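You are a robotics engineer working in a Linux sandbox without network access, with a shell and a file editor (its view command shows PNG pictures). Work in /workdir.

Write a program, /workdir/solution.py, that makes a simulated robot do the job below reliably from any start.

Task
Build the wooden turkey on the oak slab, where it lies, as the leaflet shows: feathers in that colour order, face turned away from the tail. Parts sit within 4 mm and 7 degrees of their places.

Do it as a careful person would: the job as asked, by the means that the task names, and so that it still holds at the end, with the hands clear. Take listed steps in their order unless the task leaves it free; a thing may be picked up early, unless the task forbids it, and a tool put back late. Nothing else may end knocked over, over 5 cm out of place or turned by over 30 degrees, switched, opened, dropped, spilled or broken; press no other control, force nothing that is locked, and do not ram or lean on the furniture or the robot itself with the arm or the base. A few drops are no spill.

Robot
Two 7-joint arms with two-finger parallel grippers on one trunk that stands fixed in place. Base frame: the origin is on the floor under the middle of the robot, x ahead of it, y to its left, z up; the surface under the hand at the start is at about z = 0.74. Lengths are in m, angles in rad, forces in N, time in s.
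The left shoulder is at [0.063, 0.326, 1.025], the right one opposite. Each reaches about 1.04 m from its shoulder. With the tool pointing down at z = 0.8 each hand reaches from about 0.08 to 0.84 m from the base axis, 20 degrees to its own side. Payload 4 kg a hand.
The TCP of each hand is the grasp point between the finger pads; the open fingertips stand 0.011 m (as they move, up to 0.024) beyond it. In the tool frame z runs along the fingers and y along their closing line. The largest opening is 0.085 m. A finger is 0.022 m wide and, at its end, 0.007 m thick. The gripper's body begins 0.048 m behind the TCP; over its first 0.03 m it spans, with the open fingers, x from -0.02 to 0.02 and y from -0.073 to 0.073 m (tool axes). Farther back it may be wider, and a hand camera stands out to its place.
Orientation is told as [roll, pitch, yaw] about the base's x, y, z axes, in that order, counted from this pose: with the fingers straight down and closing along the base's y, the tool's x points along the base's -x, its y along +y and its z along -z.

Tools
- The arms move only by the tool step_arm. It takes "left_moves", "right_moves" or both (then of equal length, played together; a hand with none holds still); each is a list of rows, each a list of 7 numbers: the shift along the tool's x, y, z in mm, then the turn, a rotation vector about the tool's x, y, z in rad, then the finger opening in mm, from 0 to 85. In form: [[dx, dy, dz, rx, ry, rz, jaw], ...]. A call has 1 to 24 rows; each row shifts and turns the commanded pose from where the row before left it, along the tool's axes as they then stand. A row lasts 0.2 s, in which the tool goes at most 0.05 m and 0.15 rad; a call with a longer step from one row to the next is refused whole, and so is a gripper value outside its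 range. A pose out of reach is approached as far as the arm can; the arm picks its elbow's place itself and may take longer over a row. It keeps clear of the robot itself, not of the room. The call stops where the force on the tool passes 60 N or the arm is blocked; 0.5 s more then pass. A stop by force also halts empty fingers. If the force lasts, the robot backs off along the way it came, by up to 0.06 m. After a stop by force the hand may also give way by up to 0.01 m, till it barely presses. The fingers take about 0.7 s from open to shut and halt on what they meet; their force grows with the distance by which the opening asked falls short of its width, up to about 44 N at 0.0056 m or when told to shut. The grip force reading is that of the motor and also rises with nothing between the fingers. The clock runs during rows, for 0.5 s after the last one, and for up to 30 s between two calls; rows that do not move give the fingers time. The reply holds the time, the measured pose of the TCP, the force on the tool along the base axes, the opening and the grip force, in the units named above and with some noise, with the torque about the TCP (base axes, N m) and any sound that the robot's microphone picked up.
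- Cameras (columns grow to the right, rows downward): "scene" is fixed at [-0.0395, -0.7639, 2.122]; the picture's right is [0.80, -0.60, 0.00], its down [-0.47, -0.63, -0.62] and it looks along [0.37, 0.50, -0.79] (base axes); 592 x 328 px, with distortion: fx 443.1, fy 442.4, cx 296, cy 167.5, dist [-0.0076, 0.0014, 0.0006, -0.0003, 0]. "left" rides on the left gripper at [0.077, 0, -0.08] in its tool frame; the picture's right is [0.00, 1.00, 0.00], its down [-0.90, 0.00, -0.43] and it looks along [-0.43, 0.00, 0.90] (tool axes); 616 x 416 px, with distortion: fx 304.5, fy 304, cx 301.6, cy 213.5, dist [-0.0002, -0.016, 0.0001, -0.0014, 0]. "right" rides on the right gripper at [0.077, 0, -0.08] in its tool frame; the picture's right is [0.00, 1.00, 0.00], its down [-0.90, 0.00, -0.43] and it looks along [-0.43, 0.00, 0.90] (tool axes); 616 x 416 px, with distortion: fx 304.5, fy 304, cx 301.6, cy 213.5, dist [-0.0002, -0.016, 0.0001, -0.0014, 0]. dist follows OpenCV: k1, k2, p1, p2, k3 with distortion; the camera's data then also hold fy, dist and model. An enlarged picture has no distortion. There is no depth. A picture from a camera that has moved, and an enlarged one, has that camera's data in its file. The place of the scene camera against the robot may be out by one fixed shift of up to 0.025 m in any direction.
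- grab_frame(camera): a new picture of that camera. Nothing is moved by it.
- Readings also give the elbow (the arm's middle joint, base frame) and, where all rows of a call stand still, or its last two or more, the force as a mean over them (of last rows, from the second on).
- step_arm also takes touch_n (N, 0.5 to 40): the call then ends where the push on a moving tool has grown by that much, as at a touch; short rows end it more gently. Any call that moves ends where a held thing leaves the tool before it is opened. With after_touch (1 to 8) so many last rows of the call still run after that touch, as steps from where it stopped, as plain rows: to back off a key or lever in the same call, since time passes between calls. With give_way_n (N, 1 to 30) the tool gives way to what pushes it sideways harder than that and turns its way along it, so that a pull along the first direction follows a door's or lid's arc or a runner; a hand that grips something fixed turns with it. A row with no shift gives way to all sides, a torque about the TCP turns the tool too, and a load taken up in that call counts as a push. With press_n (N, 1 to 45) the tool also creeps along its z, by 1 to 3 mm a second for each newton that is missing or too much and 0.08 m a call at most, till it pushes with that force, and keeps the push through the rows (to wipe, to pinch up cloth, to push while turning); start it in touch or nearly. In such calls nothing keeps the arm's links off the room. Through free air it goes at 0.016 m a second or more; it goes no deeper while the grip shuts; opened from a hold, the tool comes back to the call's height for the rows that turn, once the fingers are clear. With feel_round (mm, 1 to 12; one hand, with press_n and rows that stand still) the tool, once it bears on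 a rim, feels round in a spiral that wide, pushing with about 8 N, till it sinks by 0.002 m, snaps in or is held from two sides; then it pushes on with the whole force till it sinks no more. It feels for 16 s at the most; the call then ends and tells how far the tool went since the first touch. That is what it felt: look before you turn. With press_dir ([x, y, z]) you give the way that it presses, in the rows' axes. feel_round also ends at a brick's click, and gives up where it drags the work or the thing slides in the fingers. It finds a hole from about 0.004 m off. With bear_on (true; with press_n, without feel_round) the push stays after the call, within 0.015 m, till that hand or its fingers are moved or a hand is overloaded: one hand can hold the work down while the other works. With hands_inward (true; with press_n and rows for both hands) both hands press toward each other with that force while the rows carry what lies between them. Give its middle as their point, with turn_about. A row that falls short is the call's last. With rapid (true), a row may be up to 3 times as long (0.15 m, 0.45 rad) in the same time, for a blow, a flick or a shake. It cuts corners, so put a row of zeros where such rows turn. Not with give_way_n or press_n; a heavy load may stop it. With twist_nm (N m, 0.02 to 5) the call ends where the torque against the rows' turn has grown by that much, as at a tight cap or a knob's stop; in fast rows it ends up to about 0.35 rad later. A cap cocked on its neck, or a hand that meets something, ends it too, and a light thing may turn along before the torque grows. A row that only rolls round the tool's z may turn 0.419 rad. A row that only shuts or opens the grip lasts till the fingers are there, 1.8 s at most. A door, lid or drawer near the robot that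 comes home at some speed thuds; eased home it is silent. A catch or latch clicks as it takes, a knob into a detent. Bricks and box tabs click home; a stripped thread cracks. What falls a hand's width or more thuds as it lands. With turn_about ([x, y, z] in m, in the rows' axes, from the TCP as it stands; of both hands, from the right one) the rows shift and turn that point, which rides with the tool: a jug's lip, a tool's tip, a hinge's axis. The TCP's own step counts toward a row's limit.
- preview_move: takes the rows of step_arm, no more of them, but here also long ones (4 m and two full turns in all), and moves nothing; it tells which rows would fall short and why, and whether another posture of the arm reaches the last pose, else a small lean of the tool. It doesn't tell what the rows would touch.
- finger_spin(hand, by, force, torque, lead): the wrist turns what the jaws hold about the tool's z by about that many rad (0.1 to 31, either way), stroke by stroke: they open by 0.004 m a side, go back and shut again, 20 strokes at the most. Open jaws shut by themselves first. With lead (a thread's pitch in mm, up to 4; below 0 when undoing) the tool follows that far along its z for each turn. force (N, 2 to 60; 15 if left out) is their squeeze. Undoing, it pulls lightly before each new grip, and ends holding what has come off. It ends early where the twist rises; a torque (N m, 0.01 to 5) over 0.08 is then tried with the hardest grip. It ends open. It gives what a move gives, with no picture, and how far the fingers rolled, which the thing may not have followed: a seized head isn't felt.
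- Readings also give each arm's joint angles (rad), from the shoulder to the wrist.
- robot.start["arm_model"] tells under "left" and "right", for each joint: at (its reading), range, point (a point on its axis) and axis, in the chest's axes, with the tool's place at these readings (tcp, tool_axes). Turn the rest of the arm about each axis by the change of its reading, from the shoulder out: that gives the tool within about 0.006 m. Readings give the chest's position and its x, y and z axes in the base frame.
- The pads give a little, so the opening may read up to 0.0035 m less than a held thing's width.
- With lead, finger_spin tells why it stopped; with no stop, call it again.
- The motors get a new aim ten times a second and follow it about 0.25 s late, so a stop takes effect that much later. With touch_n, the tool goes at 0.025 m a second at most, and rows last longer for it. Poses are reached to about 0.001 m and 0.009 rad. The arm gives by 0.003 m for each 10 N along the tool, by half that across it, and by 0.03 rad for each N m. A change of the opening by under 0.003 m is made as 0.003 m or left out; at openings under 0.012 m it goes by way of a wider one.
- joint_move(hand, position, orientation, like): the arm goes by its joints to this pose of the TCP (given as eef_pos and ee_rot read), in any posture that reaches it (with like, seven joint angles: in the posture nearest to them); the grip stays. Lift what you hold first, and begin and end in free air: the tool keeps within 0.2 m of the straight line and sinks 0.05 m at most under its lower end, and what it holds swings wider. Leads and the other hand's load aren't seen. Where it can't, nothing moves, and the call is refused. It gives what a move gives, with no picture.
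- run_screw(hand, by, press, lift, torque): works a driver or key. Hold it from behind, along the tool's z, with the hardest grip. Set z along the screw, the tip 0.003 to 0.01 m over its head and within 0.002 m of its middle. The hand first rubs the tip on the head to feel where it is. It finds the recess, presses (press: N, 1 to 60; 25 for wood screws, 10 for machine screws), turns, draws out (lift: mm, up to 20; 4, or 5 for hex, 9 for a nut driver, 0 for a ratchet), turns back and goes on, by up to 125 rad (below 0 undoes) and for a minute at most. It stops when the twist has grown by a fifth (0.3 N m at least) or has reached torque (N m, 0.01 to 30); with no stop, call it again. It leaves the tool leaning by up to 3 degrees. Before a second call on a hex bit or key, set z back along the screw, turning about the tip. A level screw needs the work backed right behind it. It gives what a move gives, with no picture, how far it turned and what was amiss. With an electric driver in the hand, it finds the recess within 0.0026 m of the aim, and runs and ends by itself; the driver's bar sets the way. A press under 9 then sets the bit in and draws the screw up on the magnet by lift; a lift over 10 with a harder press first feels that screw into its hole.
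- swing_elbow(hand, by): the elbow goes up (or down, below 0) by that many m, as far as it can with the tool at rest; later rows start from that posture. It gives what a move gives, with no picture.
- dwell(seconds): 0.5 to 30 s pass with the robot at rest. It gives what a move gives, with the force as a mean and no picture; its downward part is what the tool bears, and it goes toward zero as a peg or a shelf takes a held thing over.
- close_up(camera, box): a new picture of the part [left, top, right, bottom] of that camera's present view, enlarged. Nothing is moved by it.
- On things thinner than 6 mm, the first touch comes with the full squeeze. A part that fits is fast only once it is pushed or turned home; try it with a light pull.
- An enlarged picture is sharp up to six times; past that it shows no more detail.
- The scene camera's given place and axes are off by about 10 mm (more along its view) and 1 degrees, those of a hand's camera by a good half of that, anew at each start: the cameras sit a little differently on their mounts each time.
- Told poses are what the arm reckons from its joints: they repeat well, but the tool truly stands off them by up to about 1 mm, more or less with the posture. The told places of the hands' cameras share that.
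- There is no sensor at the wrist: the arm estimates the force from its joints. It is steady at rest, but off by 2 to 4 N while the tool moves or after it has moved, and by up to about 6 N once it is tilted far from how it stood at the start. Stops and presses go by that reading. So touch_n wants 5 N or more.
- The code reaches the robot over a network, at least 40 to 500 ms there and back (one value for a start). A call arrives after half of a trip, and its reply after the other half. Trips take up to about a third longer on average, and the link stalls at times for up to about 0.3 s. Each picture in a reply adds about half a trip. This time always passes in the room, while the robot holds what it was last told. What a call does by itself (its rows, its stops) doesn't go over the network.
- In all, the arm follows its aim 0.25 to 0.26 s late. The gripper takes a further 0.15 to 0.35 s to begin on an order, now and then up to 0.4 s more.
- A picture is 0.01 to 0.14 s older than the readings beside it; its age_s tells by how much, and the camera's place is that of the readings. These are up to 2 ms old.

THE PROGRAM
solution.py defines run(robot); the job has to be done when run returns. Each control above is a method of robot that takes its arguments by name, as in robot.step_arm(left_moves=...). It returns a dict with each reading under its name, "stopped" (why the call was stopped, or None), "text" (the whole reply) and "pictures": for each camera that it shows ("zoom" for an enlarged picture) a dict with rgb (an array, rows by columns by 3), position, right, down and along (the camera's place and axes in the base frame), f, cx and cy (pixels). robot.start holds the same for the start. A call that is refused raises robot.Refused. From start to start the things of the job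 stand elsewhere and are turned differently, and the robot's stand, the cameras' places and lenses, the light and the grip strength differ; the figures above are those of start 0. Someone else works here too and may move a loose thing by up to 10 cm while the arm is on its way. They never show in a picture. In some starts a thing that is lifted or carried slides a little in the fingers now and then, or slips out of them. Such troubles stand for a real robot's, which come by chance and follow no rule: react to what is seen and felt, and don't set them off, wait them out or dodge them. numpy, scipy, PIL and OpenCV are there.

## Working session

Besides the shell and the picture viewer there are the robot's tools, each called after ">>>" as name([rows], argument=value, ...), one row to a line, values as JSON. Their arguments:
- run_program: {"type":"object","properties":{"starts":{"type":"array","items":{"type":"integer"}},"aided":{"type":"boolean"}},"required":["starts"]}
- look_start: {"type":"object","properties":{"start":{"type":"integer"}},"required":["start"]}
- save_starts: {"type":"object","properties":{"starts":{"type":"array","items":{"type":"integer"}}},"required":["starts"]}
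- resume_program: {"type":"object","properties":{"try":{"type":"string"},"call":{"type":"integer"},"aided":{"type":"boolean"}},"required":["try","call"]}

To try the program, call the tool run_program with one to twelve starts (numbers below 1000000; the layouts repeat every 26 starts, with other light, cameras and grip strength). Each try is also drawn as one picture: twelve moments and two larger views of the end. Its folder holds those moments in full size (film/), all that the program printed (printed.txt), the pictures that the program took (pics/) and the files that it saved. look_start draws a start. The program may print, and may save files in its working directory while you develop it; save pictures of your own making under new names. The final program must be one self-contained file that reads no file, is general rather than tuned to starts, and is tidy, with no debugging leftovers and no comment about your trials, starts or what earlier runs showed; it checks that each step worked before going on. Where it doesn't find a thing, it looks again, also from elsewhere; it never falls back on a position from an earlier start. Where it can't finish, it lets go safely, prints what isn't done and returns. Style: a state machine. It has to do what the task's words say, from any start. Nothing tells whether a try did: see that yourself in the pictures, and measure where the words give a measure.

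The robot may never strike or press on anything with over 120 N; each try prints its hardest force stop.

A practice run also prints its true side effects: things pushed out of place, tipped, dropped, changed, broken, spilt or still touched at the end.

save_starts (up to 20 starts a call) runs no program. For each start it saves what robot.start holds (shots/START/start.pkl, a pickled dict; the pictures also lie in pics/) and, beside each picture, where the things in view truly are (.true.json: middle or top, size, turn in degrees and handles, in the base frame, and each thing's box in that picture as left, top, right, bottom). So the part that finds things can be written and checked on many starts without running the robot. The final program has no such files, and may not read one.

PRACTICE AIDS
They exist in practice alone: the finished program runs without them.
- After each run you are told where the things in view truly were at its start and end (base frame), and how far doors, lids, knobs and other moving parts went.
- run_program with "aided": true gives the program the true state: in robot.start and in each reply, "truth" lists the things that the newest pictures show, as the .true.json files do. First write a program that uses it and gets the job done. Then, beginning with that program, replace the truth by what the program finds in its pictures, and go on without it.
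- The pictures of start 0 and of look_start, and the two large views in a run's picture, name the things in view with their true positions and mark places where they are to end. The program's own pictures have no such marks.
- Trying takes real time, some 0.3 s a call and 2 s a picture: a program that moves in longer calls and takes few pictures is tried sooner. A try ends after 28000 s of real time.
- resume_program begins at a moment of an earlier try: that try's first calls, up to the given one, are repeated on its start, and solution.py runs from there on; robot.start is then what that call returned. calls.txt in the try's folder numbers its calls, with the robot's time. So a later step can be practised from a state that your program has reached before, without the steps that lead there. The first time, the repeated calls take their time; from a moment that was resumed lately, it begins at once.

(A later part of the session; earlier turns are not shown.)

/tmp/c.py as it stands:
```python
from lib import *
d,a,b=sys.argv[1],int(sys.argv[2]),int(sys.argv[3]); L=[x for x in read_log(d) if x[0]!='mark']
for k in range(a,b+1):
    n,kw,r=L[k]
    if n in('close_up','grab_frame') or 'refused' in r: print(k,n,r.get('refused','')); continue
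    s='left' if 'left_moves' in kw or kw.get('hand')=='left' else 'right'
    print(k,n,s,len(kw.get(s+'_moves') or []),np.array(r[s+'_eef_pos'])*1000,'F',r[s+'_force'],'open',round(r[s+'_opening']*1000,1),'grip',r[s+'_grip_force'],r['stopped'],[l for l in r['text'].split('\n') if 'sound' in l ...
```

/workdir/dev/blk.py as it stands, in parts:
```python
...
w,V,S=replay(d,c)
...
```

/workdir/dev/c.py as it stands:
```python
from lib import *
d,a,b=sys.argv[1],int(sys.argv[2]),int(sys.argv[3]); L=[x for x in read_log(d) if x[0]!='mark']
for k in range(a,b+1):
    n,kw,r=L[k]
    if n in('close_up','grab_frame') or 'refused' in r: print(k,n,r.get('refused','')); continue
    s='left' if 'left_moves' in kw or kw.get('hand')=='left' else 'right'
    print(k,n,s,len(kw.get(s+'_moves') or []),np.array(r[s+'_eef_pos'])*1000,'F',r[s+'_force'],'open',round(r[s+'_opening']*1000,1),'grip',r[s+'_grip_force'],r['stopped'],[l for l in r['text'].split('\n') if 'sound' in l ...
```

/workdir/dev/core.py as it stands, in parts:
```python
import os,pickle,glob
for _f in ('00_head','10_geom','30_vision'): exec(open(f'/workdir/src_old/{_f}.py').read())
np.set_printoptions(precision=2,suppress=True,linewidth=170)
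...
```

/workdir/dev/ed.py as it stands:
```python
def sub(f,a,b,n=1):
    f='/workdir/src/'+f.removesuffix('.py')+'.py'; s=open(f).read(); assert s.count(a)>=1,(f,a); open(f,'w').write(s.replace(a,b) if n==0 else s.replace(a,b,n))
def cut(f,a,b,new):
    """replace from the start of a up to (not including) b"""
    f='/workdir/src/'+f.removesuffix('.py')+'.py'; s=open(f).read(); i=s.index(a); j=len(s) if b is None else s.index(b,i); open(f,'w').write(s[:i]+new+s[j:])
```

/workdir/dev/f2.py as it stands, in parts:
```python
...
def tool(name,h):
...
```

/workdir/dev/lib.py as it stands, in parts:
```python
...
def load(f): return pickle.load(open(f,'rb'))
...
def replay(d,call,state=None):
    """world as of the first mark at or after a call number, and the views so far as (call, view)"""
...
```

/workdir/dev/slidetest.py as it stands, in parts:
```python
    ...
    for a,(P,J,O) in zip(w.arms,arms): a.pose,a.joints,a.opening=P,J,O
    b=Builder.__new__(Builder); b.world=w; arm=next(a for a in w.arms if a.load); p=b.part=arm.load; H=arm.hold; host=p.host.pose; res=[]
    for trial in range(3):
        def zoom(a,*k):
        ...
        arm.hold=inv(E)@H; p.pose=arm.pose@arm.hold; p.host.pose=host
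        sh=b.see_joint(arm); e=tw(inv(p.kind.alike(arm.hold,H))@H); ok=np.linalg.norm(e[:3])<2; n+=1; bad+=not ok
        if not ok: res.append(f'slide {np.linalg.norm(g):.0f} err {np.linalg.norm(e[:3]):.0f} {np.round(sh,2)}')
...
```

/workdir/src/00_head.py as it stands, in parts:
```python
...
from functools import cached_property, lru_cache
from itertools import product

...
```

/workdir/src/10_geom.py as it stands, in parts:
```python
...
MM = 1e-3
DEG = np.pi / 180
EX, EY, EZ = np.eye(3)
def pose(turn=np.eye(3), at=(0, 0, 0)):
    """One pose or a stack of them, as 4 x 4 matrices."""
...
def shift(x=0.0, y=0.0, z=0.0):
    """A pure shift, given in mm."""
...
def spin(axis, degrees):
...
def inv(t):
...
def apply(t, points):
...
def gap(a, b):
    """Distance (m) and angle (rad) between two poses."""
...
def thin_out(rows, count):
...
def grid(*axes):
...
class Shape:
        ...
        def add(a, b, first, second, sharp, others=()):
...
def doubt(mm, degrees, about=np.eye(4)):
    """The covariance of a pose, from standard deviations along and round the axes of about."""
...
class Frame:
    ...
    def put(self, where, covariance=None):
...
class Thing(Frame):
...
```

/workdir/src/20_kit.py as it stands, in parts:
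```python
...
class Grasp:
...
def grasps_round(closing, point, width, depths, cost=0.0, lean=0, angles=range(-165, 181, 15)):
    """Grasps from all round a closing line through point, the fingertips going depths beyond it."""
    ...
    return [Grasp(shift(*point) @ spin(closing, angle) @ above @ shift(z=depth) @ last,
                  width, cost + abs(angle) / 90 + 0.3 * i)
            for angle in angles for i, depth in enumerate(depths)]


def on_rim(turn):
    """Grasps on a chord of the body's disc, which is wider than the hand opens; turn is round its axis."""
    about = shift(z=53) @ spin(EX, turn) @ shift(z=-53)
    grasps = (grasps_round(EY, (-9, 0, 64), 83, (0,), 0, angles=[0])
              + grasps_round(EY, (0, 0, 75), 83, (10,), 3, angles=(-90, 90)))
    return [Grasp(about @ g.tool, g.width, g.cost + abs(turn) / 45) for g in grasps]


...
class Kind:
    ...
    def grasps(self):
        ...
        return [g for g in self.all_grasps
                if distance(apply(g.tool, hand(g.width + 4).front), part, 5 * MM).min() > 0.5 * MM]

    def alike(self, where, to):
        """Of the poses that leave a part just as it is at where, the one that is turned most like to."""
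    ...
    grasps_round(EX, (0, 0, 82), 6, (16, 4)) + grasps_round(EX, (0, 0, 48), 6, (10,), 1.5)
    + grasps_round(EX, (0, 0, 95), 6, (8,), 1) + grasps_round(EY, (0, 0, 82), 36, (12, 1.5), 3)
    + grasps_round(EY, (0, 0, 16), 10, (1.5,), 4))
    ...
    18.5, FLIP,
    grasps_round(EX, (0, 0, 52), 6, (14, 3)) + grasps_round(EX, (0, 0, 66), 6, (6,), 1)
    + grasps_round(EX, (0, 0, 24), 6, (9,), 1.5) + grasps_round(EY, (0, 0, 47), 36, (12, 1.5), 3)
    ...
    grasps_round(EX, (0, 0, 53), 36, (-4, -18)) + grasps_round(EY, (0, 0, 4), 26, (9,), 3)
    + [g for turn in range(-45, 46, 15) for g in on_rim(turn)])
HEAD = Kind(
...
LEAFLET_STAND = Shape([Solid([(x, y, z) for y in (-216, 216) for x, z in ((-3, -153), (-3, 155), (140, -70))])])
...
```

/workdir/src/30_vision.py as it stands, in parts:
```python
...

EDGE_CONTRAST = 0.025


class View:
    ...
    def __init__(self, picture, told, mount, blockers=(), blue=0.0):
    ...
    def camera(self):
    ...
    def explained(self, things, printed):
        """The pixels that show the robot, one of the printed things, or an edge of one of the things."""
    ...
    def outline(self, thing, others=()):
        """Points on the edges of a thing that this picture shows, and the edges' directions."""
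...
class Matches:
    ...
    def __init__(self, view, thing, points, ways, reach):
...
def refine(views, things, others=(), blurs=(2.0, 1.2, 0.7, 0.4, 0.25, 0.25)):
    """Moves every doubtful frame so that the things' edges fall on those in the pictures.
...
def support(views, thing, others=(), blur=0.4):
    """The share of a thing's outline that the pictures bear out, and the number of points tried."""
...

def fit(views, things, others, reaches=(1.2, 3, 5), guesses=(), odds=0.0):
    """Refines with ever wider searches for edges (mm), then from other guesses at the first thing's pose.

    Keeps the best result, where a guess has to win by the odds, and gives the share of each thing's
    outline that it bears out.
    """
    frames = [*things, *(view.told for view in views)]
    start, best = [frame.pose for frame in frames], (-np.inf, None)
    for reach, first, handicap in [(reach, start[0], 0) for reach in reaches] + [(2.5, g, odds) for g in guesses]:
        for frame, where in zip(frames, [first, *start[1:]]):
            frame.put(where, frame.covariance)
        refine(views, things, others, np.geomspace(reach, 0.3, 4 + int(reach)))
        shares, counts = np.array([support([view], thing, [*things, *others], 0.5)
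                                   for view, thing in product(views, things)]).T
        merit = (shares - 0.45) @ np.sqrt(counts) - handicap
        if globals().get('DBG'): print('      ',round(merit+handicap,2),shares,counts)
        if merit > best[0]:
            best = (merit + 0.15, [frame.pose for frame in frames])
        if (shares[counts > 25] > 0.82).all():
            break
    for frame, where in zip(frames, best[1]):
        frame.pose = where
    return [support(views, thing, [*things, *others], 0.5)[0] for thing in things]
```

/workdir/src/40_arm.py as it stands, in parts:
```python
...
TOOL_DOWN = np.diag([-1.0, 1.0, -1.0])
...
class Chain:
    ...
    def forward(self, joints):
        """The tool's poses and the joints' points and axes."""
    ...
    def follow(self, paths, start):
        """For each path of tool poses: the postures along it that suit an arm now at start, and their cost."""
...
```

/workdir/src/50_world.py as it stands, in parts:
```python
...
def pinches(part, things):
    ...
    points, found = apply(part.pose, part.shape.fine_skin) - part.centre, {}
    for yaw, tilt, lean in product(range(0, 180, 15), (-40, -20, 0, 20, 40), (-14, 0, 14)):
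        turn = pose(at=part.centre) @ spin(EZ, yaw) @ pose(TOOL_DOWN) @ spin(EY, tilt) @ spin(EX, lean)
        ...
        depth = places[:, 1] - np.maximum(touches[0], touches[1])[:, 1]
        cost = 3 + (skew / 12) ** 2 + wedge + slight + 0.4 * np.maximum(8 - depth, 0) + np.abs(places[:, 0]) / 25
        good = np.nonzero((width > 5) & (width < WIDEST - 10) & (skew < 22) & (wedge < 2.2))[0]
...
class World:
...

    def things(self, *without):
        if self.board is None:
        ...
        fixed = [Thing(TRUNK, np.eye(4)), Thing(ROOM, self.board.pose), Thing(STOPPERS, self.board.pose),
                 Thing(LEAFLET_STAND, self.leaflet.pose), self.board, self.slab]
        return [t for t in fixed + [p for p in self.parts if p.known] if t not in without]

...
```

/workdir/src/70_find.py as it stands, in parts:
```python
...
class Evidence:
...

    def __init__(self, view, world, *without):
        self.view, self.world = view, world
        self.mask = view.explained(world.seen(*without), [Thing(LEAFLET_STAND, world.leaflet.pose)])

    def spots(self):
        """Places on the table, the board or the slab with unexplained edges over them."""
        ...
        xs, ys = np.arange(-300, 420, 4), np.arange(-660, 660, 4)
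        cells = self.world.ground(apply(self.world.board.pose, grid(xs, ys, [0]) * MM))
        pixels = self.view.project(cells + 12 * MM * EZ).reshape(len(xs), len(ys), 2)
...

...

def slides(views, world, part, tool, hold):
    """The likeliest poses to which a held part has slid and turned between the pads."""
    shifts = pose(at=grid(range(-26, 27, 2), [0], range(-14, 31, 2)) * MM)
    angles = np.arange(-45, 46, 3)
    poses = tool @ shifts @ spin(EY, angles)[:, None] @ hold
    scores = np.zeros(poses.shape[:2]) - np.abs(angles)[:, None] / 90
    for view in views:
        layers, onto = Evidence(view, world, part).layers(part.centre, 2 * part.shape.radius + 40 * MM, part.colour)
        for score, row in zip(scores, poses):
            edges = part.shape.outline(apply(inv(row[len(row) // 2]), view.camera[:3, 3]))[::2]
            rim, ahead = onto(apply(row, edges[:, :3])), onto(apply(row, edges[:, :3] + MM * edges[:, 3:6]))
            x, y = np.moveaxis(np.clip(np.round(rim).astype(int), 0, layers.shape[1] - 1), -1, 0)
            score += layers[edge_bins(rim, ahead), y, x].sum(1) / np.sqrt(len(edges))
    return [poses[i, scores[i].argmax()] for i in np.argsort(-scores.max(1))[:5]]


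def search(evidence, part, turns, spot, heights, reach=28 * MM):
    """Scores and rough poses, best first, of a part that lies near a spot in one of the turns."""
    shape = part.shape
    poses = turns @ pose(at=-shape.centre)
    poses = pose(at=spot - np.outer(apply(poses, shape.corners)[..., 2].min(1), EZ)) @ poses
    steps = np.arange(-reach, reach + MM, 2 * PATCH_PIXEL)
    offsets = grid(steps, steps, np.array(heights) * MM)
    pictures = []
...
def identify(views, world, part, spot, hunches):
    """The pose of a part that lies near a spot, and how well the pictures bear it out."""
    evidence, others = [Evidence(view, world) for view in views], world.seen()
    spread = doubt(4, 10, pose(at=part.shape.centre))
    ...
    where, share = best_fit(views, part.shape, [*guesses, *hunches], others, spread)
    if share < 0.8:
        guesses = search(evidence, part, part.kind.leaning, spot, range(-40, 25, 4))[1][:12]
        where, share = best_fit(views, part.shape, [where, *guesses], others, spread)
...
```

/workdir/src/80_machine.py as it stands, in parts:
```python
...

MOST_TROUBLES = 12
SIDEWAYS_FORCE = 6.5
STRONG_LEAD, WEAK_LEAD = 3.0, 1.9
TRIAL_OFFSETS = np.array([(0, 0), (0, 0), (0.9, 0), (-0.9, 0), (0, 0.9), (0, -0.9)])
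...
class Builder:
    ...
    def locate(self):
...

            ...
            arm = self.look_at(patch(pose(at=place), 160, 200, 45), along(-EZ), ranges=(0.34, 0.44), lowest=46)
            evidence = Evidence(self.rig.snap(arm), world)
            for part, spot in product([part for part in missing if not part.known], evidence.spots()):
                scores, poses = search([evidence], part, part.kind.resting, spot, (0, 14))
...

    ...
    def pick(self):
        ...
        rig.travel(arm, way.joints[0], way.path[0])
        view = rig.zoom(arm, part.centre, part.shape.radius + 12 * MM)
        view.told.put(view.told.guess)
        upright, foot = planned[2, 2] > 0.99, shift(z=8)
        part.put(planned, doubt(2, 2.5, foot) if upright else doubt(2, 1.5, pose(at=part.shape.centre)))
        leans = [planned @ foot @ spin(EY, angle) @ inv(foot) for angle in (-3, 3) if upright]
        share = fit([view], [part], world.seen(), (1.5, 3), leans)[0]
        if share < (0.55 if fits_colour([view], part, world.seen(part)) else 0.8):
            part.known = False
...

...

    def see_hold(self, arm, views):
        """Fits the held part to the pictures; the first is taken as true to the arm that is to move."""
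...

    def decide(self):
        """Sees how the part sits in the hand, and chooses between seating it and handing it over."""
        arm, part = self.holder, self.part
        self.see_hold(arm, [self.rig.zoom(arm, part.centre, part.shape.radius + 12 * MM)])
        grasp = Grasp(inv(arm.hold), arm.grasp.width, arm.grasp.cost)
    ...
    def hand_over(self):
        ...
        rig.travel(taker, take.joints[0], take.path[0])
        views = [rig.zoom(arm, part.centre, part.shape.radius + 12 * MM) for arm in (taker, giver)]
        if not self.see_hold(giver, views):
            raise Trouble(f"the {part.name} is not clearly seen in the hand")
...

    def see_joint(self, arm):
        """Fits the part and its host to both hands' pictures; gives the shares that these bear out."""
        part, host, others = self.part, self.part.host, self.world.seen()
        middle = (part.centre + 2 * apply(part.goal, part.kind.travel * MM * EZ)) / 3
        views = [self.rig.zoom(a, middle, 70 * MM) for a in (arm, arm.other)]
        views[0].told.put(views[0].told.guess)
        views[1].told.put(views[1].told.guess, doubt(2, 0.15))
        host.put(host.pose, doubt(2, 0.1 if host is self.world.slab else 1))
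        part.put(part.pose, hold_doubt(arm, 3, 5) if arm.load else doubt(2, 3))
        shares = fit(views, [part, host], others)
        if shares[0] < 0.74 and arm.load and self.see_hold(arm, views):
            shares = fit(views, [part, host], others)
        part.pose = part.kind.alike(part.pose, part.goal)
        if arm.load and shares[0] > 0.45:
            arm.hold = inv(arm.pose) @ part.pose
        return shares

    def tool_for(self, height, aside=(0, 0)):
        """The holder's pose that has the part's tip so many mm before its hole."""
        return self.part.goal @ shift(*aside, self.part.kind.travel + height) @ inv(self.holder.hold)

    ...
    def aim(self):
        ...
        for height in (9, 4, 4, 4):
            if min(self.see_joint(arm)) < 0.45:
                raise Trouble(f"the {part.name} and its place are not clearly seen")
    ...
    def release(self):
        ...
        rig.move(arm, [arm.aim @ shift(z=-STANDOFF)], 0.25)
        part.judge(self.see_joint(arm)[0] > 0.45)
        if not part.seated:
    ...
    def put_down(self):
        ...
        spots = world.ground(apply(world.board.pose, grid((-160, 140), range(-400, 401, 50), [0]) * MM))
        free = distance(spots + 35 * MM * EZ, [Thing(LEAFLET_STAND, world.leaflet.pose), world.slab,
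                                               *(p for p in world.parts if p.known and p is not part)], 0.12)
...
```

```bash
cd /workdir && cat > /tmp/e2.py <<'E'
from ed import *
cut('70_find','def slides(','def search(','''def slides(views, world, part, tool, hold):
    """The likeliest poses, unlike each other, to which a held part has slid and turned between the pads."""
    angles, pinch = np.arange(-45, 46, 3), tool @ shift(z=15)
    poses = pinch @ pose(at=grid(range(-26, 27, 2), [0], range(-20, 31, 2)) * MM) @ spin(EY, angles)[:, None] \\
        @ inv(pinch) @ tool @ hold
    scores = np.zeros(poses.shape[:2]) - np.abs(angles)[:, None] / 90
    for view in views:
        evidence = Evidence(view, world.seen(part))
        layers, onto = evidence.layers(part.centre, 2 * part.shape.radius + 40 * MM, part.colour)
        for score, row in zip(scores, poses):
            edges = part.shape.outline(apply(inv(row[len(row) // 2]), view.camera[:3, 3]))[::2]
            rim, ahead = onto(apply(row, edges[:, :3])), onto(apply(row, edges[:, :3] + MM * edges[:, 3:6]))
            x, y = np.moveaxis(np.clip(np.round(rim).astype(int), 0, layers.shape[1] - 1), -1, 0)
            score += layers[edge_bins(rim, ahead), y, x].sum(1) / np.sqrt(len(edges))
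    poses, scores, best = poses.reshape(-1, 4, 4), scores.ravel(), []
    corners = apply(poses, thin_out(part.shape.corners, 8))
    for _ in range(6):
        best.append(scores.argmax())
        scores[np.linalg.norm(corners - corners[best[-1]], axis=2).max(1) < 6 * MM] = -np.inf
    return list(poses[best])


''')
sub('70_find','''    def __init__(self, view, world, *without):
        self.view, self.world = view, world
        self.mask = view.explained(world.seen(*without), [Thing(LEAFLET_STAND, world.leaflet.pose)])

    def spots(self):''','''    def __init__(self, view, things, printed=()):
        self.view, self.mask = view, view.explained(things, printed)

    def spots(self, world):''')
sub('70_find','''self.world.ground(apply(self.world.board.pose, grid(xs''','''world.ground(apply(world.board.pose, grid(xs''')
sub('70_find','''evidence, others = [Evidence(view, world) for view in views], world.seen()''','''others = world.seen()
    evidence = [Evidence(view, others, [world.stand()]) for view in views]''')
sub('80_machine','Evidence(self.rig.snap(arm), world)','Evidence(self.rig.snap(arm), world.seen(), [world.stand()])')
sub('80_machine','evidence.spots()','evidence.spots(world)')
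sub('80_machine','[Thing(LEAFLET_STAND, world.leaflet.pose), world.slab,','[world.stand(), world.slab,')
sub('50_world','''                 Thing(LEAFLET_STAND, self.leaflet.pose), self.board, self.slab]''','''                 self.stand(), self.board, self.slab]''')
sub('50_world','''    def things(self, *without):''','''    def stand(self):
        return Thing(LEAFLET_STAND, self.leaflet.pose)

    def things(self, *without):''')
sub('80_machine','''        if share < 0.8:
            guesses''','''        if share < 0.85:
            guesses''')
sub('80_machine','if shares[0] < 0.74 and arm.load','if shares[0] < 0.8 and arm.load')
E
./py /tmp/e2.py; sed -i 's/H=arm.hold; host=p.host.pose; res=\[\]/H=arm.hold; host=p.host.pose; res=[]; tip=b.tip_error()/; s/e=tw(inv(p.kind.alike(arm.hold,H))@H);/e=b.tip_error()-tip;/' dev/slidetest.py; cat > dev/st.sh <<'E'
cd /workdir; OMP_NUM_THREADS=1 ./py dev/slidetest.py 0 2 > /tmp/s0 2>&1 & OMP_NUM_THREADS=1 ./py dev/slidetest.py 1 2 > /tmp/s1 2>&1; wait; cat /tmp/s0 /tmp/s1 | cut -c1-170
E
bash dev/st.sh
```

```text
014_start26 135 orange feather ['slide 20 err 5 [0.82 0.81]', 'slide 9 err 5 [0.83 0.82]']
014_start27 163 yellow feather ['slide 9 err 7 [0.89 0.92]']
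014_start8 135 orange feather ['slide 21 err 8 [0.83 0.9 ]', 'slide 14 err 3 [0.94 0.88]', 'slide 19 err 3 [0.94 0.88]']
014_start32 442 pumpkin ['slide 18 err 4 [0.6 0.9]']
014_start27 586 head ['slide 18 err 8 [0.62 0.81]', 'slide 15 err 18 [0.51 0.89]']
bad 9 of 60 time 4.4
014_start43 64 tail ['slide 16 err 6 [0.76 0.82]']
014_start43 384 body ['slide 7 err 4 [0.65 0.84]', 'slide 12 err 4 [0.72 0.53]']
014_start27 442 pumpkin ['slide 19 err 10 [0.61 0.69]']
014_start48 466 wing ['slide 12 err 3 [0.94 0.85]', 'slide 11 err 3 [0.92 0.83]']
014_start43 579 hat ['slide 8 err 4 [0.73 0.44]']
014_start4 640 hat ['slide 12 err 8 [0.58 0.82]', 'slide 10 err 9 [0.63 0.81]']
bad 9 of 60 time 4.9
```

```bash
cd /workdir && cat > /tmp/e3.py <<'E'
from ed import *
cut('30_vision','def fit(',None,'''def fit(views, things, others, reaches=(1.2, 3, 5), guesses=(), odds=0.0):
    """Refines with ever wider searches for edges (mm), then from other guesses at the first thing's pose.

    Keeps the best result, where a guess has to win by the odds, and gives the share of each thing's
    outline that it bears out.
    """
    frames = [*things, *(view.told for view in views)]
    start, best = [frame.pose for frame in frames], (-np.inf, None)
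    for reach, first, handicap in chain(((r, start[0], 0) for r in reaches), ((3, g, odds) for g in guesses)):
        things[0].put(first, things[0].covariance)
        refine(views, things, others, np.geomspace(reach, 0.3, 4 + int(reach)))
        shares, counts = np.array([support([view], thing, [*things, *others], 0.5)
                                   for view, thing in product(views, things)]).T
        merit = (shares - 0.45) @ np.sqrt(counts) - handicap
        if globals().get('DBG'): print('      ',round(merit+handicap,2),shares,counts)
        if merit > best[0]:
            best = (merit + 0.2, [frame.pose for frame in frames])
        for frame, where in zip(frames, start):
            frame.pose = where
        if (shares[counts > 25] > GOOD_FIT).all():
            break
    for frame, where in zip(frames, best[1]):
        frame.pose = where
    return [support(views, thing, [*things, *others], 0.5)[0] for thing in things]

''')
sub('30_vision','EDGE_CONTRAST = 0.025\n','EDGE_CONTRAST = 0.025\nGOOD_FIT = 0.86\n')
sub('00_head','import product','import chain, product')
cut('70_find','def slides(','    scores = np.zeros(poses.shape[:2])','''def slides(views, world, part, tool, hold):
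    """The likeliest poses, unlike each other, to which a held part has slid and turned between the pads."""
    angles, pinch = np.arange(-45, 46, 3), shift(z=15)
    shifts = pose(at=grid(range(-26, 27, 2), [0], range(-20, 31, 2)) * MM)
    poses = tool @ pinch @ shifts @ spin(EY, angles)[:, None] @ inv(pinch) @ hold
''')
cut('80_machine','    def see_hold(','    def decide(','''    def see_hold(self, arm, views, *hosts):
        """Fits the held part and any host to the pictures; gives the shares of them that these bear out."""
        world, part = self.world, arm.load
        holds = squared(part, arm.hold, arm.opening)
        first = arm.hold if gap(arm.hold, holds[0])[1] < 3 * DEG and hosts else holds[0]
        part.put(arm.pose @ first, hold_doubt(arm, 3, 5) if len(views) > 1 else hold_doubt(arm, 2, 3))
        guesses = (guess for hold in holds[:2] for guess in slides(views, world, part, arm.pose, hold))
        shares = fit(views, [part, *hosts], world.seen(), guesses=guesses, odds=1.2)
        arm.hold = inv(arm.pose) @ part.pose if shares[0] > SEEN else first
        part.pose = arm.pose @ arm.hold
        return shares

    def look_from(self, arms, target, radius):
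        """Enlarged pictures by the arms' cameras. The first is taken as true, since its arm is to move."""
        views = [self.rig.zoom(arm, target, radius) for arm in arms]
        for view, trust in zip(views, (None, doubt(2, 0.15))):
            view.told.put(view.told.guess, trust)
        return views

''')
sub('80_machine','self.see_hold(arm, [self.rig.zoom(arm, part.centre, part.shape.radius + 12 * MM)])','self.see_hold(arm, self.look_from([arm], part.centre, part.shape.radius + 12 * MM))')
sub('80_machine','''        views = [rig.zoom(arm, part.centre, part.shape.radius + 12 * MM) for arm in (taker, giver)]
        if not self.see_hold(giver, views):''','''        if self.see_hold(giver, self.look_from((taker, giver), part.centre, part.shape.radius + 20 * MM))[0] < SEEN:''')
sub('80_machine','''        view = rig.zoom(arm, part.centre, part.shape.radius + 12 * MM)
        view.told.put(view.told.guess)
''','''        views = self.look_from([arm], part.centre, part.shape.radius + 12 * MM)
''')
sub('80_machine','fit([view], [part], world.seen(), (1.5, 3), leans)','fit(views, [part], world.seen(), (1.5, 3), leans)')
sub('80_machine','fits_colour([view], part, world.seen(part))','fits_colour(views, part, world.seen(part))')
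cut('80_machine','    def see_joint(','    def tool_for(','''    def see_joint(self, arm):
        """Fits the part and its host to both hands' pictures; gives the shares that these bear out."""
        world, part, host = self.world, self.part, self.part.host
        middle = (part.centre + 2 * apply(part.goal, part.kind.travel * MM * EZ)) / 3
        views = self.look_from((arm, arm.other), middle, 70 * MM)
        if host is world.slab:
            host.put(host.pose, doubt(2, 0.1))
        else:
            host.put(host.pose if host.misfit()[0] < 3 * MM else host.goal, doubt(2, 1))
        if arm.load:
            shares = self.see_hold(arm, views, host)
        else:
            part.put(part.pose, doubt(2, 3))
            shares = fit(views, [part, host], world.seen())
        part.pose = part.kind.alike(part.pose, part.goal)
        if arm.load:
            arm.hold = inv(arm.pose) @ part.pose
        return shares

''')
sub('80_machine','MOST_TROUBLES = 12\n','MOST_TROUBLES = 12\nSEEN = 0.5\n')
sub('80_machine','if min(self.see_joint(arm)) < 0.45:','if min(self.see_joint(arm)) < SEEN:')
sub('80_machine','self.see_joint(arm)[0] > 0.45','self.see_joint(arm)[0] > SEEN')
E
./py /tmp/e3.py; grep -n "class Frame" -A22 src/10_geom.py; grep -n "def doubt" -A8 src/10_geom.py; bash dev/st.sh
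```

```text
286:class Frame:
287-    """A pose that is estimated from pictures; without a covariance it is taken as exact."""
288-
289-    def __init__(self, where, covariance=None):
290-        self.put(where, covariance)
291-
292-    def put(self, where, covariance=None):
293-        self.pose, self.guess, self.covariance = where, where, covariance
294-
295-
296-class Thing(Frame):
297-    def __init__(self, shape, where, covariance=None):
298-        super().__init__(where, covariance)
299-        self.shape = shape
300-
301-    @property
302-    def centre(self):
303-        return apply(self.pose, self.shape.centre)
304-
305-
306-def distance(points, things, limit):
307-    """How far each point is from the nearest of the things, up to limit."""
308-    flat = points.reshape(-1, 3)
278:def doubt(mm, degrees, about=np.eye(4)):
279-    """The covariance of a pose, from standard deviations along and round the axes of about."""
280-    turn = about[:3, :3]
281-    carry = np.block([[turn, np.cross(about[:3, 3], turn.T).T], [np.zeros((3, 3)), turn]])
282-    carry = carry * np.r_[np.broadcast_to(mm, 3) * MM, np.broadcast_to(degrees, 3) * DEG]
283-    return carry @ carry.T
284-
285-
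286-class Frame:
014_start27 586 head ['slide 18 err 18 [0.51 0.88]', 'slide 15 err 16 [0.48 0.89]']
bad 2 of 60 time 4.8
014_start48 466 wing ['slide 12 err 3 [0.94 0.84]', 'slide 11 err 3 [0.94 0.84]', 'slide 22 err 2 [0.94 0.84]']
bad 3 of 60 time 5.8
```

```bash
cd /workdir && cat > /tmp/e4.py <<'E'
from ed import *
cut('20_kit','def on_rim(','FLIP =','''def on_rim(turn):
    """A grasp just over the middle of the body's disc, which is wider than the hand opens; turn is round its axis."""
    about = shift(z=53) @ spin(EX, turn) @ shift(z=-53)
    return Grasp(about @ grasps_round(EY, (-7, 0, 61), 84, (0,), angles=[0])[0].tool, 84, 2 + abs(turn) / 45)


''')
sub('20_kit','[g for turn in range(-45, 46, 15) for g in on_rim(turn)]','[on_rim(turn) for turn in range(-45, 46, 15)]')
sub('20_kit','.min() > 0.5 * MM]','.min() > 0.1 * MM]')
sub('20_kit','cost + abs(angle) / 90 + 0.3 * i)','cost + abs(angle) / 90 + 2 * i)')
sub('20_kit','grasps_round(EX, (0, 0, 95), 6, (8,), 1)','grasps_round(EX, (0, 0, 95), 6, (8,), 4)')
sub('20_kit','grasps_round(EX, (0, 0, 66), 6, (6,), 1)','grasps_round(EX, (0, 0, 66), 6, (6,), 5)')
sub('50_world','(-14, 0, 14)):','(-28, -14, 0, 14, 28)):')
sub('50_world','(skew / 12) ** 2','(skew / 7) ** 2')
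sub('80_machine','''            if min(self.see_joint(arm)) < SEEN:
''','''            shares = self.see_joint(arm)
            if min(shares) < SEEN or shares[0] < 0.65 - 0.04 * self.troubles[part]:
''')
E
./py /tmp/e4.py; ./py dev/opt.py 014_start8 473 2>&1 | tail -8 | cut -c1-150; for a in "014_start26 659" "014_start27 540" "014_start28 484" "014_start32 537" "014_start48 532"; do ./py dev/opt.py $a 2>&1 | tail -8| cut -c1-170; done; grep -h "PICK head" runs/014_start{26,27,28,32,48}/trace.txt
```

```text
0 1.6
Traceback (most recent call last):
  File "/workdir/dev/opt.py", line 10, in <module>
    t=time.time(); h,n=w.plan(p,P); print('plan',round(time.time()-t,1),h.arm.side,round(h.cost,1),gd(h.grasp),'->',gd(n.take.grasp) if isinstance(n,M
                       ~~~~~~^^^^^
  File "/workdir/src/50_world.py", line 410, in plan
    raise Trouble(f"no way to bring the {part.name} to its place")
lib.Trouble: no way to bring the wing to its place
head [ 0.82 -0.54  0.2 ] [ 0.65 -0.14  0.76]
41 5.3
  right 10.4 w43 c8.4 at[17.79 -7.31 64.24] z[-0.9   0.33 -0.29] y[0.21 0.91 0.36] 67 False
  right 16.3 w20 c10.5 at[28.43 -1.22 26.66] z[-0.96  0.08 -0.26] y[0.07 1.   0.06] 32 False
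  right 19.0 w39 c16.8 at[25.63 -3.86 69.09] z[-1.    0.04  0.04] y[0.05 0.97 0.23] 63 False
  right 19.8 w21 c14.1 at[29.22 -3.11 27.76] z[-0.91  0.01 -0.42] y[ 0.15  0.94 -0.31] 33 False
plan 1.3 right 16.3 w20 c10.5 at[28.43 -1.22 26.66] z[-0.96  0.08 -0.26] y[0.07 1.   0.06] -> w41 c1.7 at[-3.1   0.   66.97] z[ 0.26 -0.   -0.97] y[-0. -1.  0.]
head [0.83 0.55 0.12] [ 0.57 -0.34  0.76]
107 6.3
  right 9.4 w44 c7.2 at[10.24  7.17 57.85] z[-0.83 -0.55 -0.12] y[-0.47  0.8  -0.37] 68 False
  left 15.1 w19 c9.4 at[28.6   1.63 19.78] z[-0.98 -0.09 -0.16] y[ 0.08 -1.    0.04] 31 False
  left 15.8 w39 c13.0 at[26.73  2.82 63.46] z[-0.96 -0.13  0.27] y[-0.12  0.99  0.02] 63 False
  right 19.1 w7 c15.2 at[18.69  6.93 97.52] z[-0.83 -0.3  -0.46] y[-0.34  0.94 -0.  ] 31 False
  right 20.5 w22 c13.6 at[25.06  7.93 33.1 ] z[-0.83 -0.3  -0.46] y[-0.34  0.94 -0.  ] 34 False
plan 2.2 left 15.1 w19 c9.4 at[28.6   1.63 19.78] z[-0.98 -0.09 -0.16] y[ 0.08 -1.    0.04] -> w41 c2.5 at[-11.98   0.    55.4 ] z[ 1. -0. -0.] y[-0. -1.  0.]
head [ 0.93 -0.23  0.3 ] [ 0.73 -0.09  0.76]
38 4.4
  right 14.6 w8 c9.7 at[ 10.5   -6.1  102.28] z[-0.39  0.2  -0.9 ] y[-0.61 -0.78  0.09] 32 False
  right 16.8 w21 c14.5 at[24.23 -7.81 21.13] z[-0.93  0.23 -0.3 ] y[ 0.32  0.91 -0.28] 45 False
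  right 17.5 w43 c12.0 at[20.16 -4.38 62.66] z[-0.93  0.23 -0.3 ] y[ 0.32  0.91 -0.28] 67 False
  right 19.4 w20 c9.9 at[24.85 -0.64 26.61] z[-0.96 -0.01 -0.28] y[ 0.02  0.99 -0.1 ] 44 False
plan 1.7 right 14.6 w8 c9.7 at[ 10.5   -6.1  102.28] z[-0.39  0.2  -0.9 ] y[-0.61 -0.78  0.09] -> w41 c2.5 at[-11.98   0.    55.4 ] z[ 1. -0. -0.] y[-0. -1.  0.]
head [ 0.82 -0.54  0.2 ] [ 0.65 -0.16  0.76]
47 4.7
  left 12.3 w19 c10.3 at[ 10.37 -33.84  68.26] z[-0.45  0.83 -0.33] y[-0.89 -0.41  0.21] 43 False
  right 17.2 w24 c12.7 at[ 16.96 -11.96  18.71] z[-0.82  0.54 -0.2 ] y[ 0.56  0.82 -0.09] 36 False
  right 22.9 w40 c18.4 at[ 13.69 -18.39  41.4 ] z[-0.61  0.66  0.44] y[ 0.57  0.75 -0.34] 64 False
plan 1.8 right 19.1 w21 c14.1 at[24.68 -8.04 20.8 ] z[-0.92  0.35  0.17] y[ 0.35  0.94 -0.05] -> w41 c1.7 at[-3.1   0.   66.97] z[ 0.26  0.   -0.97] y[0. 1. 0.]
hat [0.01 0.   1.  ] [0.77 0.04 0.76]
62 4.9
  left 2.8 w28 c0.2 at[ 3.73  0.   31.93] z[-0.26  0.   -0.97] y[0. 1. 0.] 52 True
plan 10.3 left 2.9 w28 c0.2 at[ 3.73  0.   31.93] z[-0.26  0.   -0.97] y[0. 1. 0.] -> direct
[662|1167s] PICK head
[540|856s] PICK head
[559|915s] PICK head
[486|692s] PICK head
[537|1066s] PICK head
[556|1139s] PICK head
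[530|787s] PICK head
```

```bash
cd /workdir && cat > dev/hov.py <<'E'
from lib import *
d,c=sys.argv[1],int(sys.argv[2]); w,V,S=replay(d,c,'PICK')
p=next(p for p in w.parts if not p.seated)
def gd(g): return f'w{g.width} c{g.cost:.1f} at{(g.tool[:3,3]/MM).round()} z{g.tool[:3,2].round(1)}'
P=w.picks(p); ends={a:{} for a in w.arms}
for a in w.arms:
    for way in w.placings(a,p,p.kind.grasps):
        way.cost-=travel_time(a.joints,way.joints[2]); ends[a].setdefault(way.grasp,[]).append(way)
    by={}
    for g,v in ends[a].items(): by.setdefault(g.width,[]).append((round(v[0].cost,1),gd(g)))
    for k,v in by.items(): print(a.side,'ends',len(v),sorted(v)[:2])
seen=set()
for h in P:
    k=(h.arm.side,round(h.grasp.width/6))
    if k in seen: continue
    seen.add(k); T=sorted(((c+ends[h.arm.other][g][0].cost,t) for t,g,c in takers(h.grasp,ends[h.arm.other],p.kind.turns)),key=lambda x:x[0])
    print(h.arm.side,round(h.cost,1),gd(h.grasp),len(T),[(round(c,1),gd(t),lets_go(h.grasp,t)) for c,t in T[:2]], 'lets go:',[(round(c,1),gd(t)) for c,t in T if lets_go(h.grasp,t)][:1])
E
./py dev/hov.py 014_start26 659 | sed -E 's/ +/ /g; s/np.float64//g; s/np.//g' | cut -c1-330
```

```text
left ends 27 [((1.5), 'w41 c1.5 at[ 0. 0. 67.] z[ 0. 0. -1.]'), ((1.5), 'w41 c1.5 at[ 0. 0. 67.] z[ 0. 0. -1.]')]
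left ends 3 [((5.8), 'w16 c0.2 at[ 0. -4. 81.] z[ 0. 0.3 -1. ]'), ((5.8), 'w16 c0.2 at[-0. -4. 81.] z[ 0. 0.3 -1. ]')]
right ends 16 [((1.5), 'w41 c1.5 at[ 0. 0. 67.] z[ 0. 0. -1.]'), ((1.5), 'w41 c1.5 at[ 0. 0. 67.] z[ 0. 0. -1.]')]
right ends 3 [((5.7), 'w16 c0.2 at[ 0. -4. 81.] z[ 0. 0.3 -1. ]'), ((5.7), 'w16 c0.2 at[-0. -4. 81.] z[ 0. 0.3 -1. ]')]
right 10.4 w43 c8.4 at[18. -7. 64.] z[-0.9 0.3 -0.3] 0 [] lets go: []
right 16.3 w20 c10.5 at[28. -1. 27.] z[-1. 0.1 -0.3] 25 [((1.7), 'w41 c1.7 at[-3. 0. 67.] z[ 0.3 -0. -1. ]', True_), ((1.7), 'w41 c1.7 at[-3. 0. 67.] z[ 0.3 0. -1. ]', True_)] lets go: [((1.7), 'w41 c1.7 at[-3. 0. 67.] z[ 0.3 -0. -1. ]')]
right 19.0 w39 c16.8 at[26. -4. 69.] z[-1. 0. 0.] 2 [((11.3), 'w16 c0.2 at[-0. -4. 81.] z[ 0. 0.3 -1. ]', True_), ((11.4), 'w16 c0.2 at[ 0. -4. 81.] z[ 0. 0.3 -1. ]', True_)] lets go: [((11.3), 'w16 c0.2 at[-0. -4. 81.] z[ 0. 0.3 -1. ]')]
right 19.8 w21 c14.1 at[29. -3. 28.] z[-0.9 0. -0.4] 19 [((2.0), 'w41 c1.7 at[-3. 0. 67.] z[ 0.3 0. -1. ]', True_), ((4.0), 'w41 c3.7 at[-5. 0. 73.] z[ 0.3 0. -1. ]', True_)] lets go: [((2.0), 'w41 c1.7 at[-3. 0. 67.] z[ 0.3 0. -1. ]')]
left 22.6 w19 c13.2 at[27. -6. 15.] z[-0.8 0.2 0.5] 19 [((0.2), 'w41 c1.7 at[-3. 0. 67.] z[ 0.3 -0. -1. ]', True_), ((0.2), 'w41 c1.7 at[-3. 0. 67.] z[ 0.3 0. -1. ]', True_)] lets go: [((0.2), 'w41 c1.7 at[-3. 0. 67.] z[ 0.3 -0. -1. ]')]
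left 23.6 w41 c10.7 at[25. -4. 57.] z[-0.9 0.1 0.5] 2 [((13.5), 'w16 c0.2 at[-0. -4. 81.] z[ 0. 0.3 -1. ]', True_), ((13.5), 'w16 c0.2 at[ 0. -4. 81.] z[ 0. 0.3 -1. ]', True_)] lets go: [((13.5), 'w16 c0.2 at[-0. -4. 81.] z[ 0. 0.3 -1. ]')]
left 26.6 w25 c18.7 at[19. -9. 17.] z[-0.9 0.5 0.1] 19 [((0.9), 'w41 c1.7 at[-3. 0. 67.] z[ 0.3 -0. -1. ]', True_), ((0.9), 'w41 c1.7 at[-3. 0. 67.] z[ 0.3 0. -1. ]', True_)] lets go: [((0.9), 'w41 c1.7 at[-3. 0. 67.] z[ 0.3 -0. -1. ]')]
```

```bash
cd /workdir && cat > dev/nopick.py <<'E'
from lib import *
d,c=sys.argv[1],int(sys.argv[2]); w,V,S=replay(d,c,'PICK')
p=next(p for p in w.parts if not p.seated); th=w.things(p); print(p.pose[:3,:3].T,p.pose[:3,3]/MM, 'low',(apply(p.pose,p.shape.corners)[:,2].min()-w.board.pose[2,3])/MM)
def gd(g): return f'w{g.width} c{g.cost:.1f} at{(g.tool[:3,3]/MM).round()} z{g.tool[:3,2].round(1)}'
G=pinches(p,th); print(len(G)); names=['trunk','room','stoppers','stand','board','slab']+[q.name for q in th[6:]]
for g in G[:40:2]:
    T=p.pose@g.tool; r=[hand_room(T,g.width+7,[t]) for t in th]; i=np.argsort(r)[:2]
    print(gd(g),'dir',T[:3,2].round(1),[(names[k],round(r[k]/MM,1)) for k in i])
E
./py dev/nopick.py 014_start8 473 | sed -E 's/ +/ /g; s/np.float64//g' | cut -c1-200
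```

```text
[[-0.22 -0.46 -0.86]
 [-0.08 -0.87 0.48]
 [-0.97 0.17 0.16]] [ 679.94 -158.41 749.99] low -2.3099613245242123
8
w12 c11.9 at[-20. 12. 10.] z[ 0.9 -0.5 -0.2] dir [-0. 0. -1.] [('red feather', (-6.7)), ('orange feather', (2.2))]
w12 c22.1 at[-22. 11. 3.] z[ 0.9 -0.5 -0.2] dir [-0. 0. -1.] [('red feather', (-9.0)), ('orange feather', (-8.9))]
w10 c21.2 at[-13. 28. 30.] z[ 0.5 -0.8 -0.1] dir [-0. 0.5 -0.9] [('head', (-4.5)), ('board', (3.2))]
w11 c24.3 at[-21. 12. 5.] z[ 0.9 -0.5 -0.2] dir [-0. 0. -1.] [('red feather', (-9.0)), ('board', (2.2))]
```

```bash
cd /workdir && cat dev/blk.py | head -20; cat > dev/rt.py <<'E'
from lib import *
d,c,st=sys.argv[1],int(sys.argv[2]),sys.argv[3]; w,V,S=replay(d,c,st)
for a in w.arms:
    gs=dict(things=w.things(a.load),other=a.other.things(),unsure=w.unsure())
    print(a.side,a.pose[:3,3],a.pose[:3,2],a.joints,'load',a.load and a.load.name,'open',round(a.opening),{k:round(w.room(a,a.joints[None],g)[0]/MM,1) for k,g in gs.items() if g})
    print('   ',[round(w.room(a,a.joints[None],[t])[0]/MM) for t in w.things(a.load)])
if st=='CARRY':
    a=next(a for a in w.arms if a.load); p=a.load; g=Grasp(inv(a.hold),a.grasp.width,a.grasp.cost)
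    way=w.plan(p,[Way(a,g,a.pose[None],a.joints[None],0,0)])[1]; print(way.joints[2],way.path[2][:3,3],way.path[2][:3,2])
    print('goal room',[round(w.room(a,way.joints[[2]],[t])[0]/MM,1) for t in w.things(a.load)])
    t=time.time(); print(w.route(a,way.joints[2],way.path[2]),time.time()-t)
E
./py dev/rt.py 014_start27 506 CARRY; ./py dev/rt.py 014_start32 547 LOCATE;  ./py dev/c.py 014_start32 544 550 | cut -c1-150
```

```text
"""blk.py run call : the arms at a blocked call"""
from lib import *
d,c=sys.argv[1],int(sys.argv[2]); L=[x for x in read_log(d) if x[0]!='mark']
w,V,S=replay(d,c)
for k in range(c-2,c+1):
    n,kw,r=L[k]
    if 'left_eef_pos' not in r: print(k,n); continue
    print(k,n,[x for x in kw],len(kw.get('left_moves') or kw.get('right_moves') or []),r['stopped'])
    for a in w.arms:
        a.read(r); pts=a.chain.forward(a.joints[None])[1][0]
        print('  ',a.side,'q',a.joints,'tcp',a.pose[:3,3],'z',a.pose[:3,2],'elbow',pts[3],r[a.side+'_elbow'],'wrist',pts[5],'F',a.force)
for a in w.arms:
    print(a.side,'room',[(round(float(w.room(a,a.joints[None],[t])[0]/MM),1)) for t in w.obstacles(a)[:6]+a.other.things()])
left [ 0.49 -0.04  0.92] [ 0.42 -0.69 -0.59] [ 0.28  0.55 -0.25  2.21 -2.46  0.54 -1.65] load None open 20 {'things': np.float64(20.0), 'other': np.float64(20.0)}
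    [20, 20, 20, 20, 20, 20, 20, 20, 20, 20, 20, 20, 20, 20, 20, 20, 20, 20, 20, 20]
right [ 0.63 -0.31  0.86] [ 0.5  -0.   -0.87] [ 0.04  0.58 -0.01  1.91  0.21  0.13 -0.24] load wing open 36 {'things': np.float64(20.0), 'other': np.float64(20.0)}
    [20, 20, 20, 20, 20, 20, 20, 20, 20, 20, 20, 20, 20, 20, 20, 20, 20, 20, 20]
[ 1.06  1.41  0.    0.54  1.03  1.86 -0.77] [0.56 0.04 0.87] [ 0.5  -0.79 -0.35]
goal room [np.float64(18.3), np.float64(20.0), np.float64(20.0), np.float64(20.0), np.float64(20.0), np.float64(20.0), np.float64(20.0), np.float64(20.0), np.float64(20.0), np.float64(20.0), np.float64(20.0), np.float64(20.0), np.float64(20.0), np.float64(20.0), np.float64(20.0), np.float64(20.0), np.float64(20.0), np.float64(20.0), np.float64(20.0)]
None 0.01401066780090332
left [0.59 0.18 1.05] [ 0.09 -0.31 -0.95] [ 0.18  0.49  0.13  1.26 -0.38  1.29  1.6 ] load None open 50 {'things': np.float64(20.0), 'other': np.float64(20.0), 'unsure': np.float64(20.0)}
    [20, 20, 20, 20, 20, 20, 20, 20, 20, 20, 20, 20, 20, 20, 20, 20, 20, 20, 20]
right [ 0.65 -0.2   0.8 ] [-0.06  0.39 -0.92] [ 0.08  0.97  0.14  1.19 -0.58  1.13  1.39] load None open 0 {'things': np.float64(20.0), 'other': np.float64(20.0), 'unsure': np.float64(-64.0)}
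    [20, 20, 20, 20, 20, 20, 20, 20, 20, 20, 20, 20, 20, 20, 20, 20, 20, 20, 20]
544 step_arm right 1 [ 646.9 -191.1  794.6] F [-9.1, -1.4, 14.7] open 0.0 grip 16.1 None []
545 step_arm right 6 [ 650.  -199.7  803.9] F [-1.2, 0.6, -2.1] open 0.0 grip 21.1 stopped in row 3 (right hand): the held thing left the tool; the co
546 step_arm left 17 [ 592.1  178.6 1046.3] F [0.3, -1.2, 1.4] open 50.4 grip 0.1 None []
547 grab_frame 
548 step_arm left 8 [ 400.5  420.4 1029.8] F [2.2, -0.5, -0.2] open 50.4 grip 0.0 None []
549 step_arm right 6 [ 653.7 -221.7  854.4] F [1.1, -0.8, 0.2] open 0.0 grip 21.4 None []
550 step_arm left 8 [ 590.   178.1 1046. ] F [1.3, -1.5, 0.4] open 50.4 grip 0.0 None []
```

```bash
cd /workdir && cat > /tmp/p.py <<'E'
from lib import *
w,V,S=replay('014_start32',547,'LOCATE'); arm=w.right
tools = np.array([pose(TOOL_DOWN, (0.4, arm.sign * y, 1.03)) @ spin(EZ, roll) for y in (0.42, 0.55) for roll in range(0, 360, 30)])
joints, cost = arm.chain.follow(tools[:, None], arm.joints)
for i in np.argsort(cost)[:3]:
    t=time.time(); print(w.route(arm, joints[i, 0], tools[i]),time.time()-t)
J=np.linspace(arm.joints,joints[i,0],20); T=arm.chain.forward(J)[0]
print(T[:,2,3]); print(w.room(arm,J,w.unsure())/MM); print(w.room(arm,J,w.things())/MM); print(np.linalg.norm(T[:,:3,3]-T[0,:3,3],axis=1)/MM)
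E
./py /tmp/p.py
```

```text
None 2.1633853912353516
None 2.116849899291992
None 1.9947614669799805
[0.8  0.82 0.84 0.85 0.87 0.88 0.9  0.91 0.92 0.94 0.95 0.96 0.97 0.98 0.99 1.   1.01 1.02 1.02 1.03]
[-64.   -63.93 -57.9  -42.06 -26.7  -11.85   2.48  16.27  20.    20.    20.    20.    20.    20.    20.    20.    20.    20.    20.    20.  ]
[20. 20. 20. 20. 20. 20. 20. 20. 20. 20. 20. 20. 20. 20. 20. 20. 20. 20. 20. 20.]
[  0.    22.82  45.5   68.03  90.4  112.6  134.63 156.47 178.12 199.57 220.82 241.86 262.68 283.29 303.66 323.81 343.73 363.42 382.87 402.08]
```

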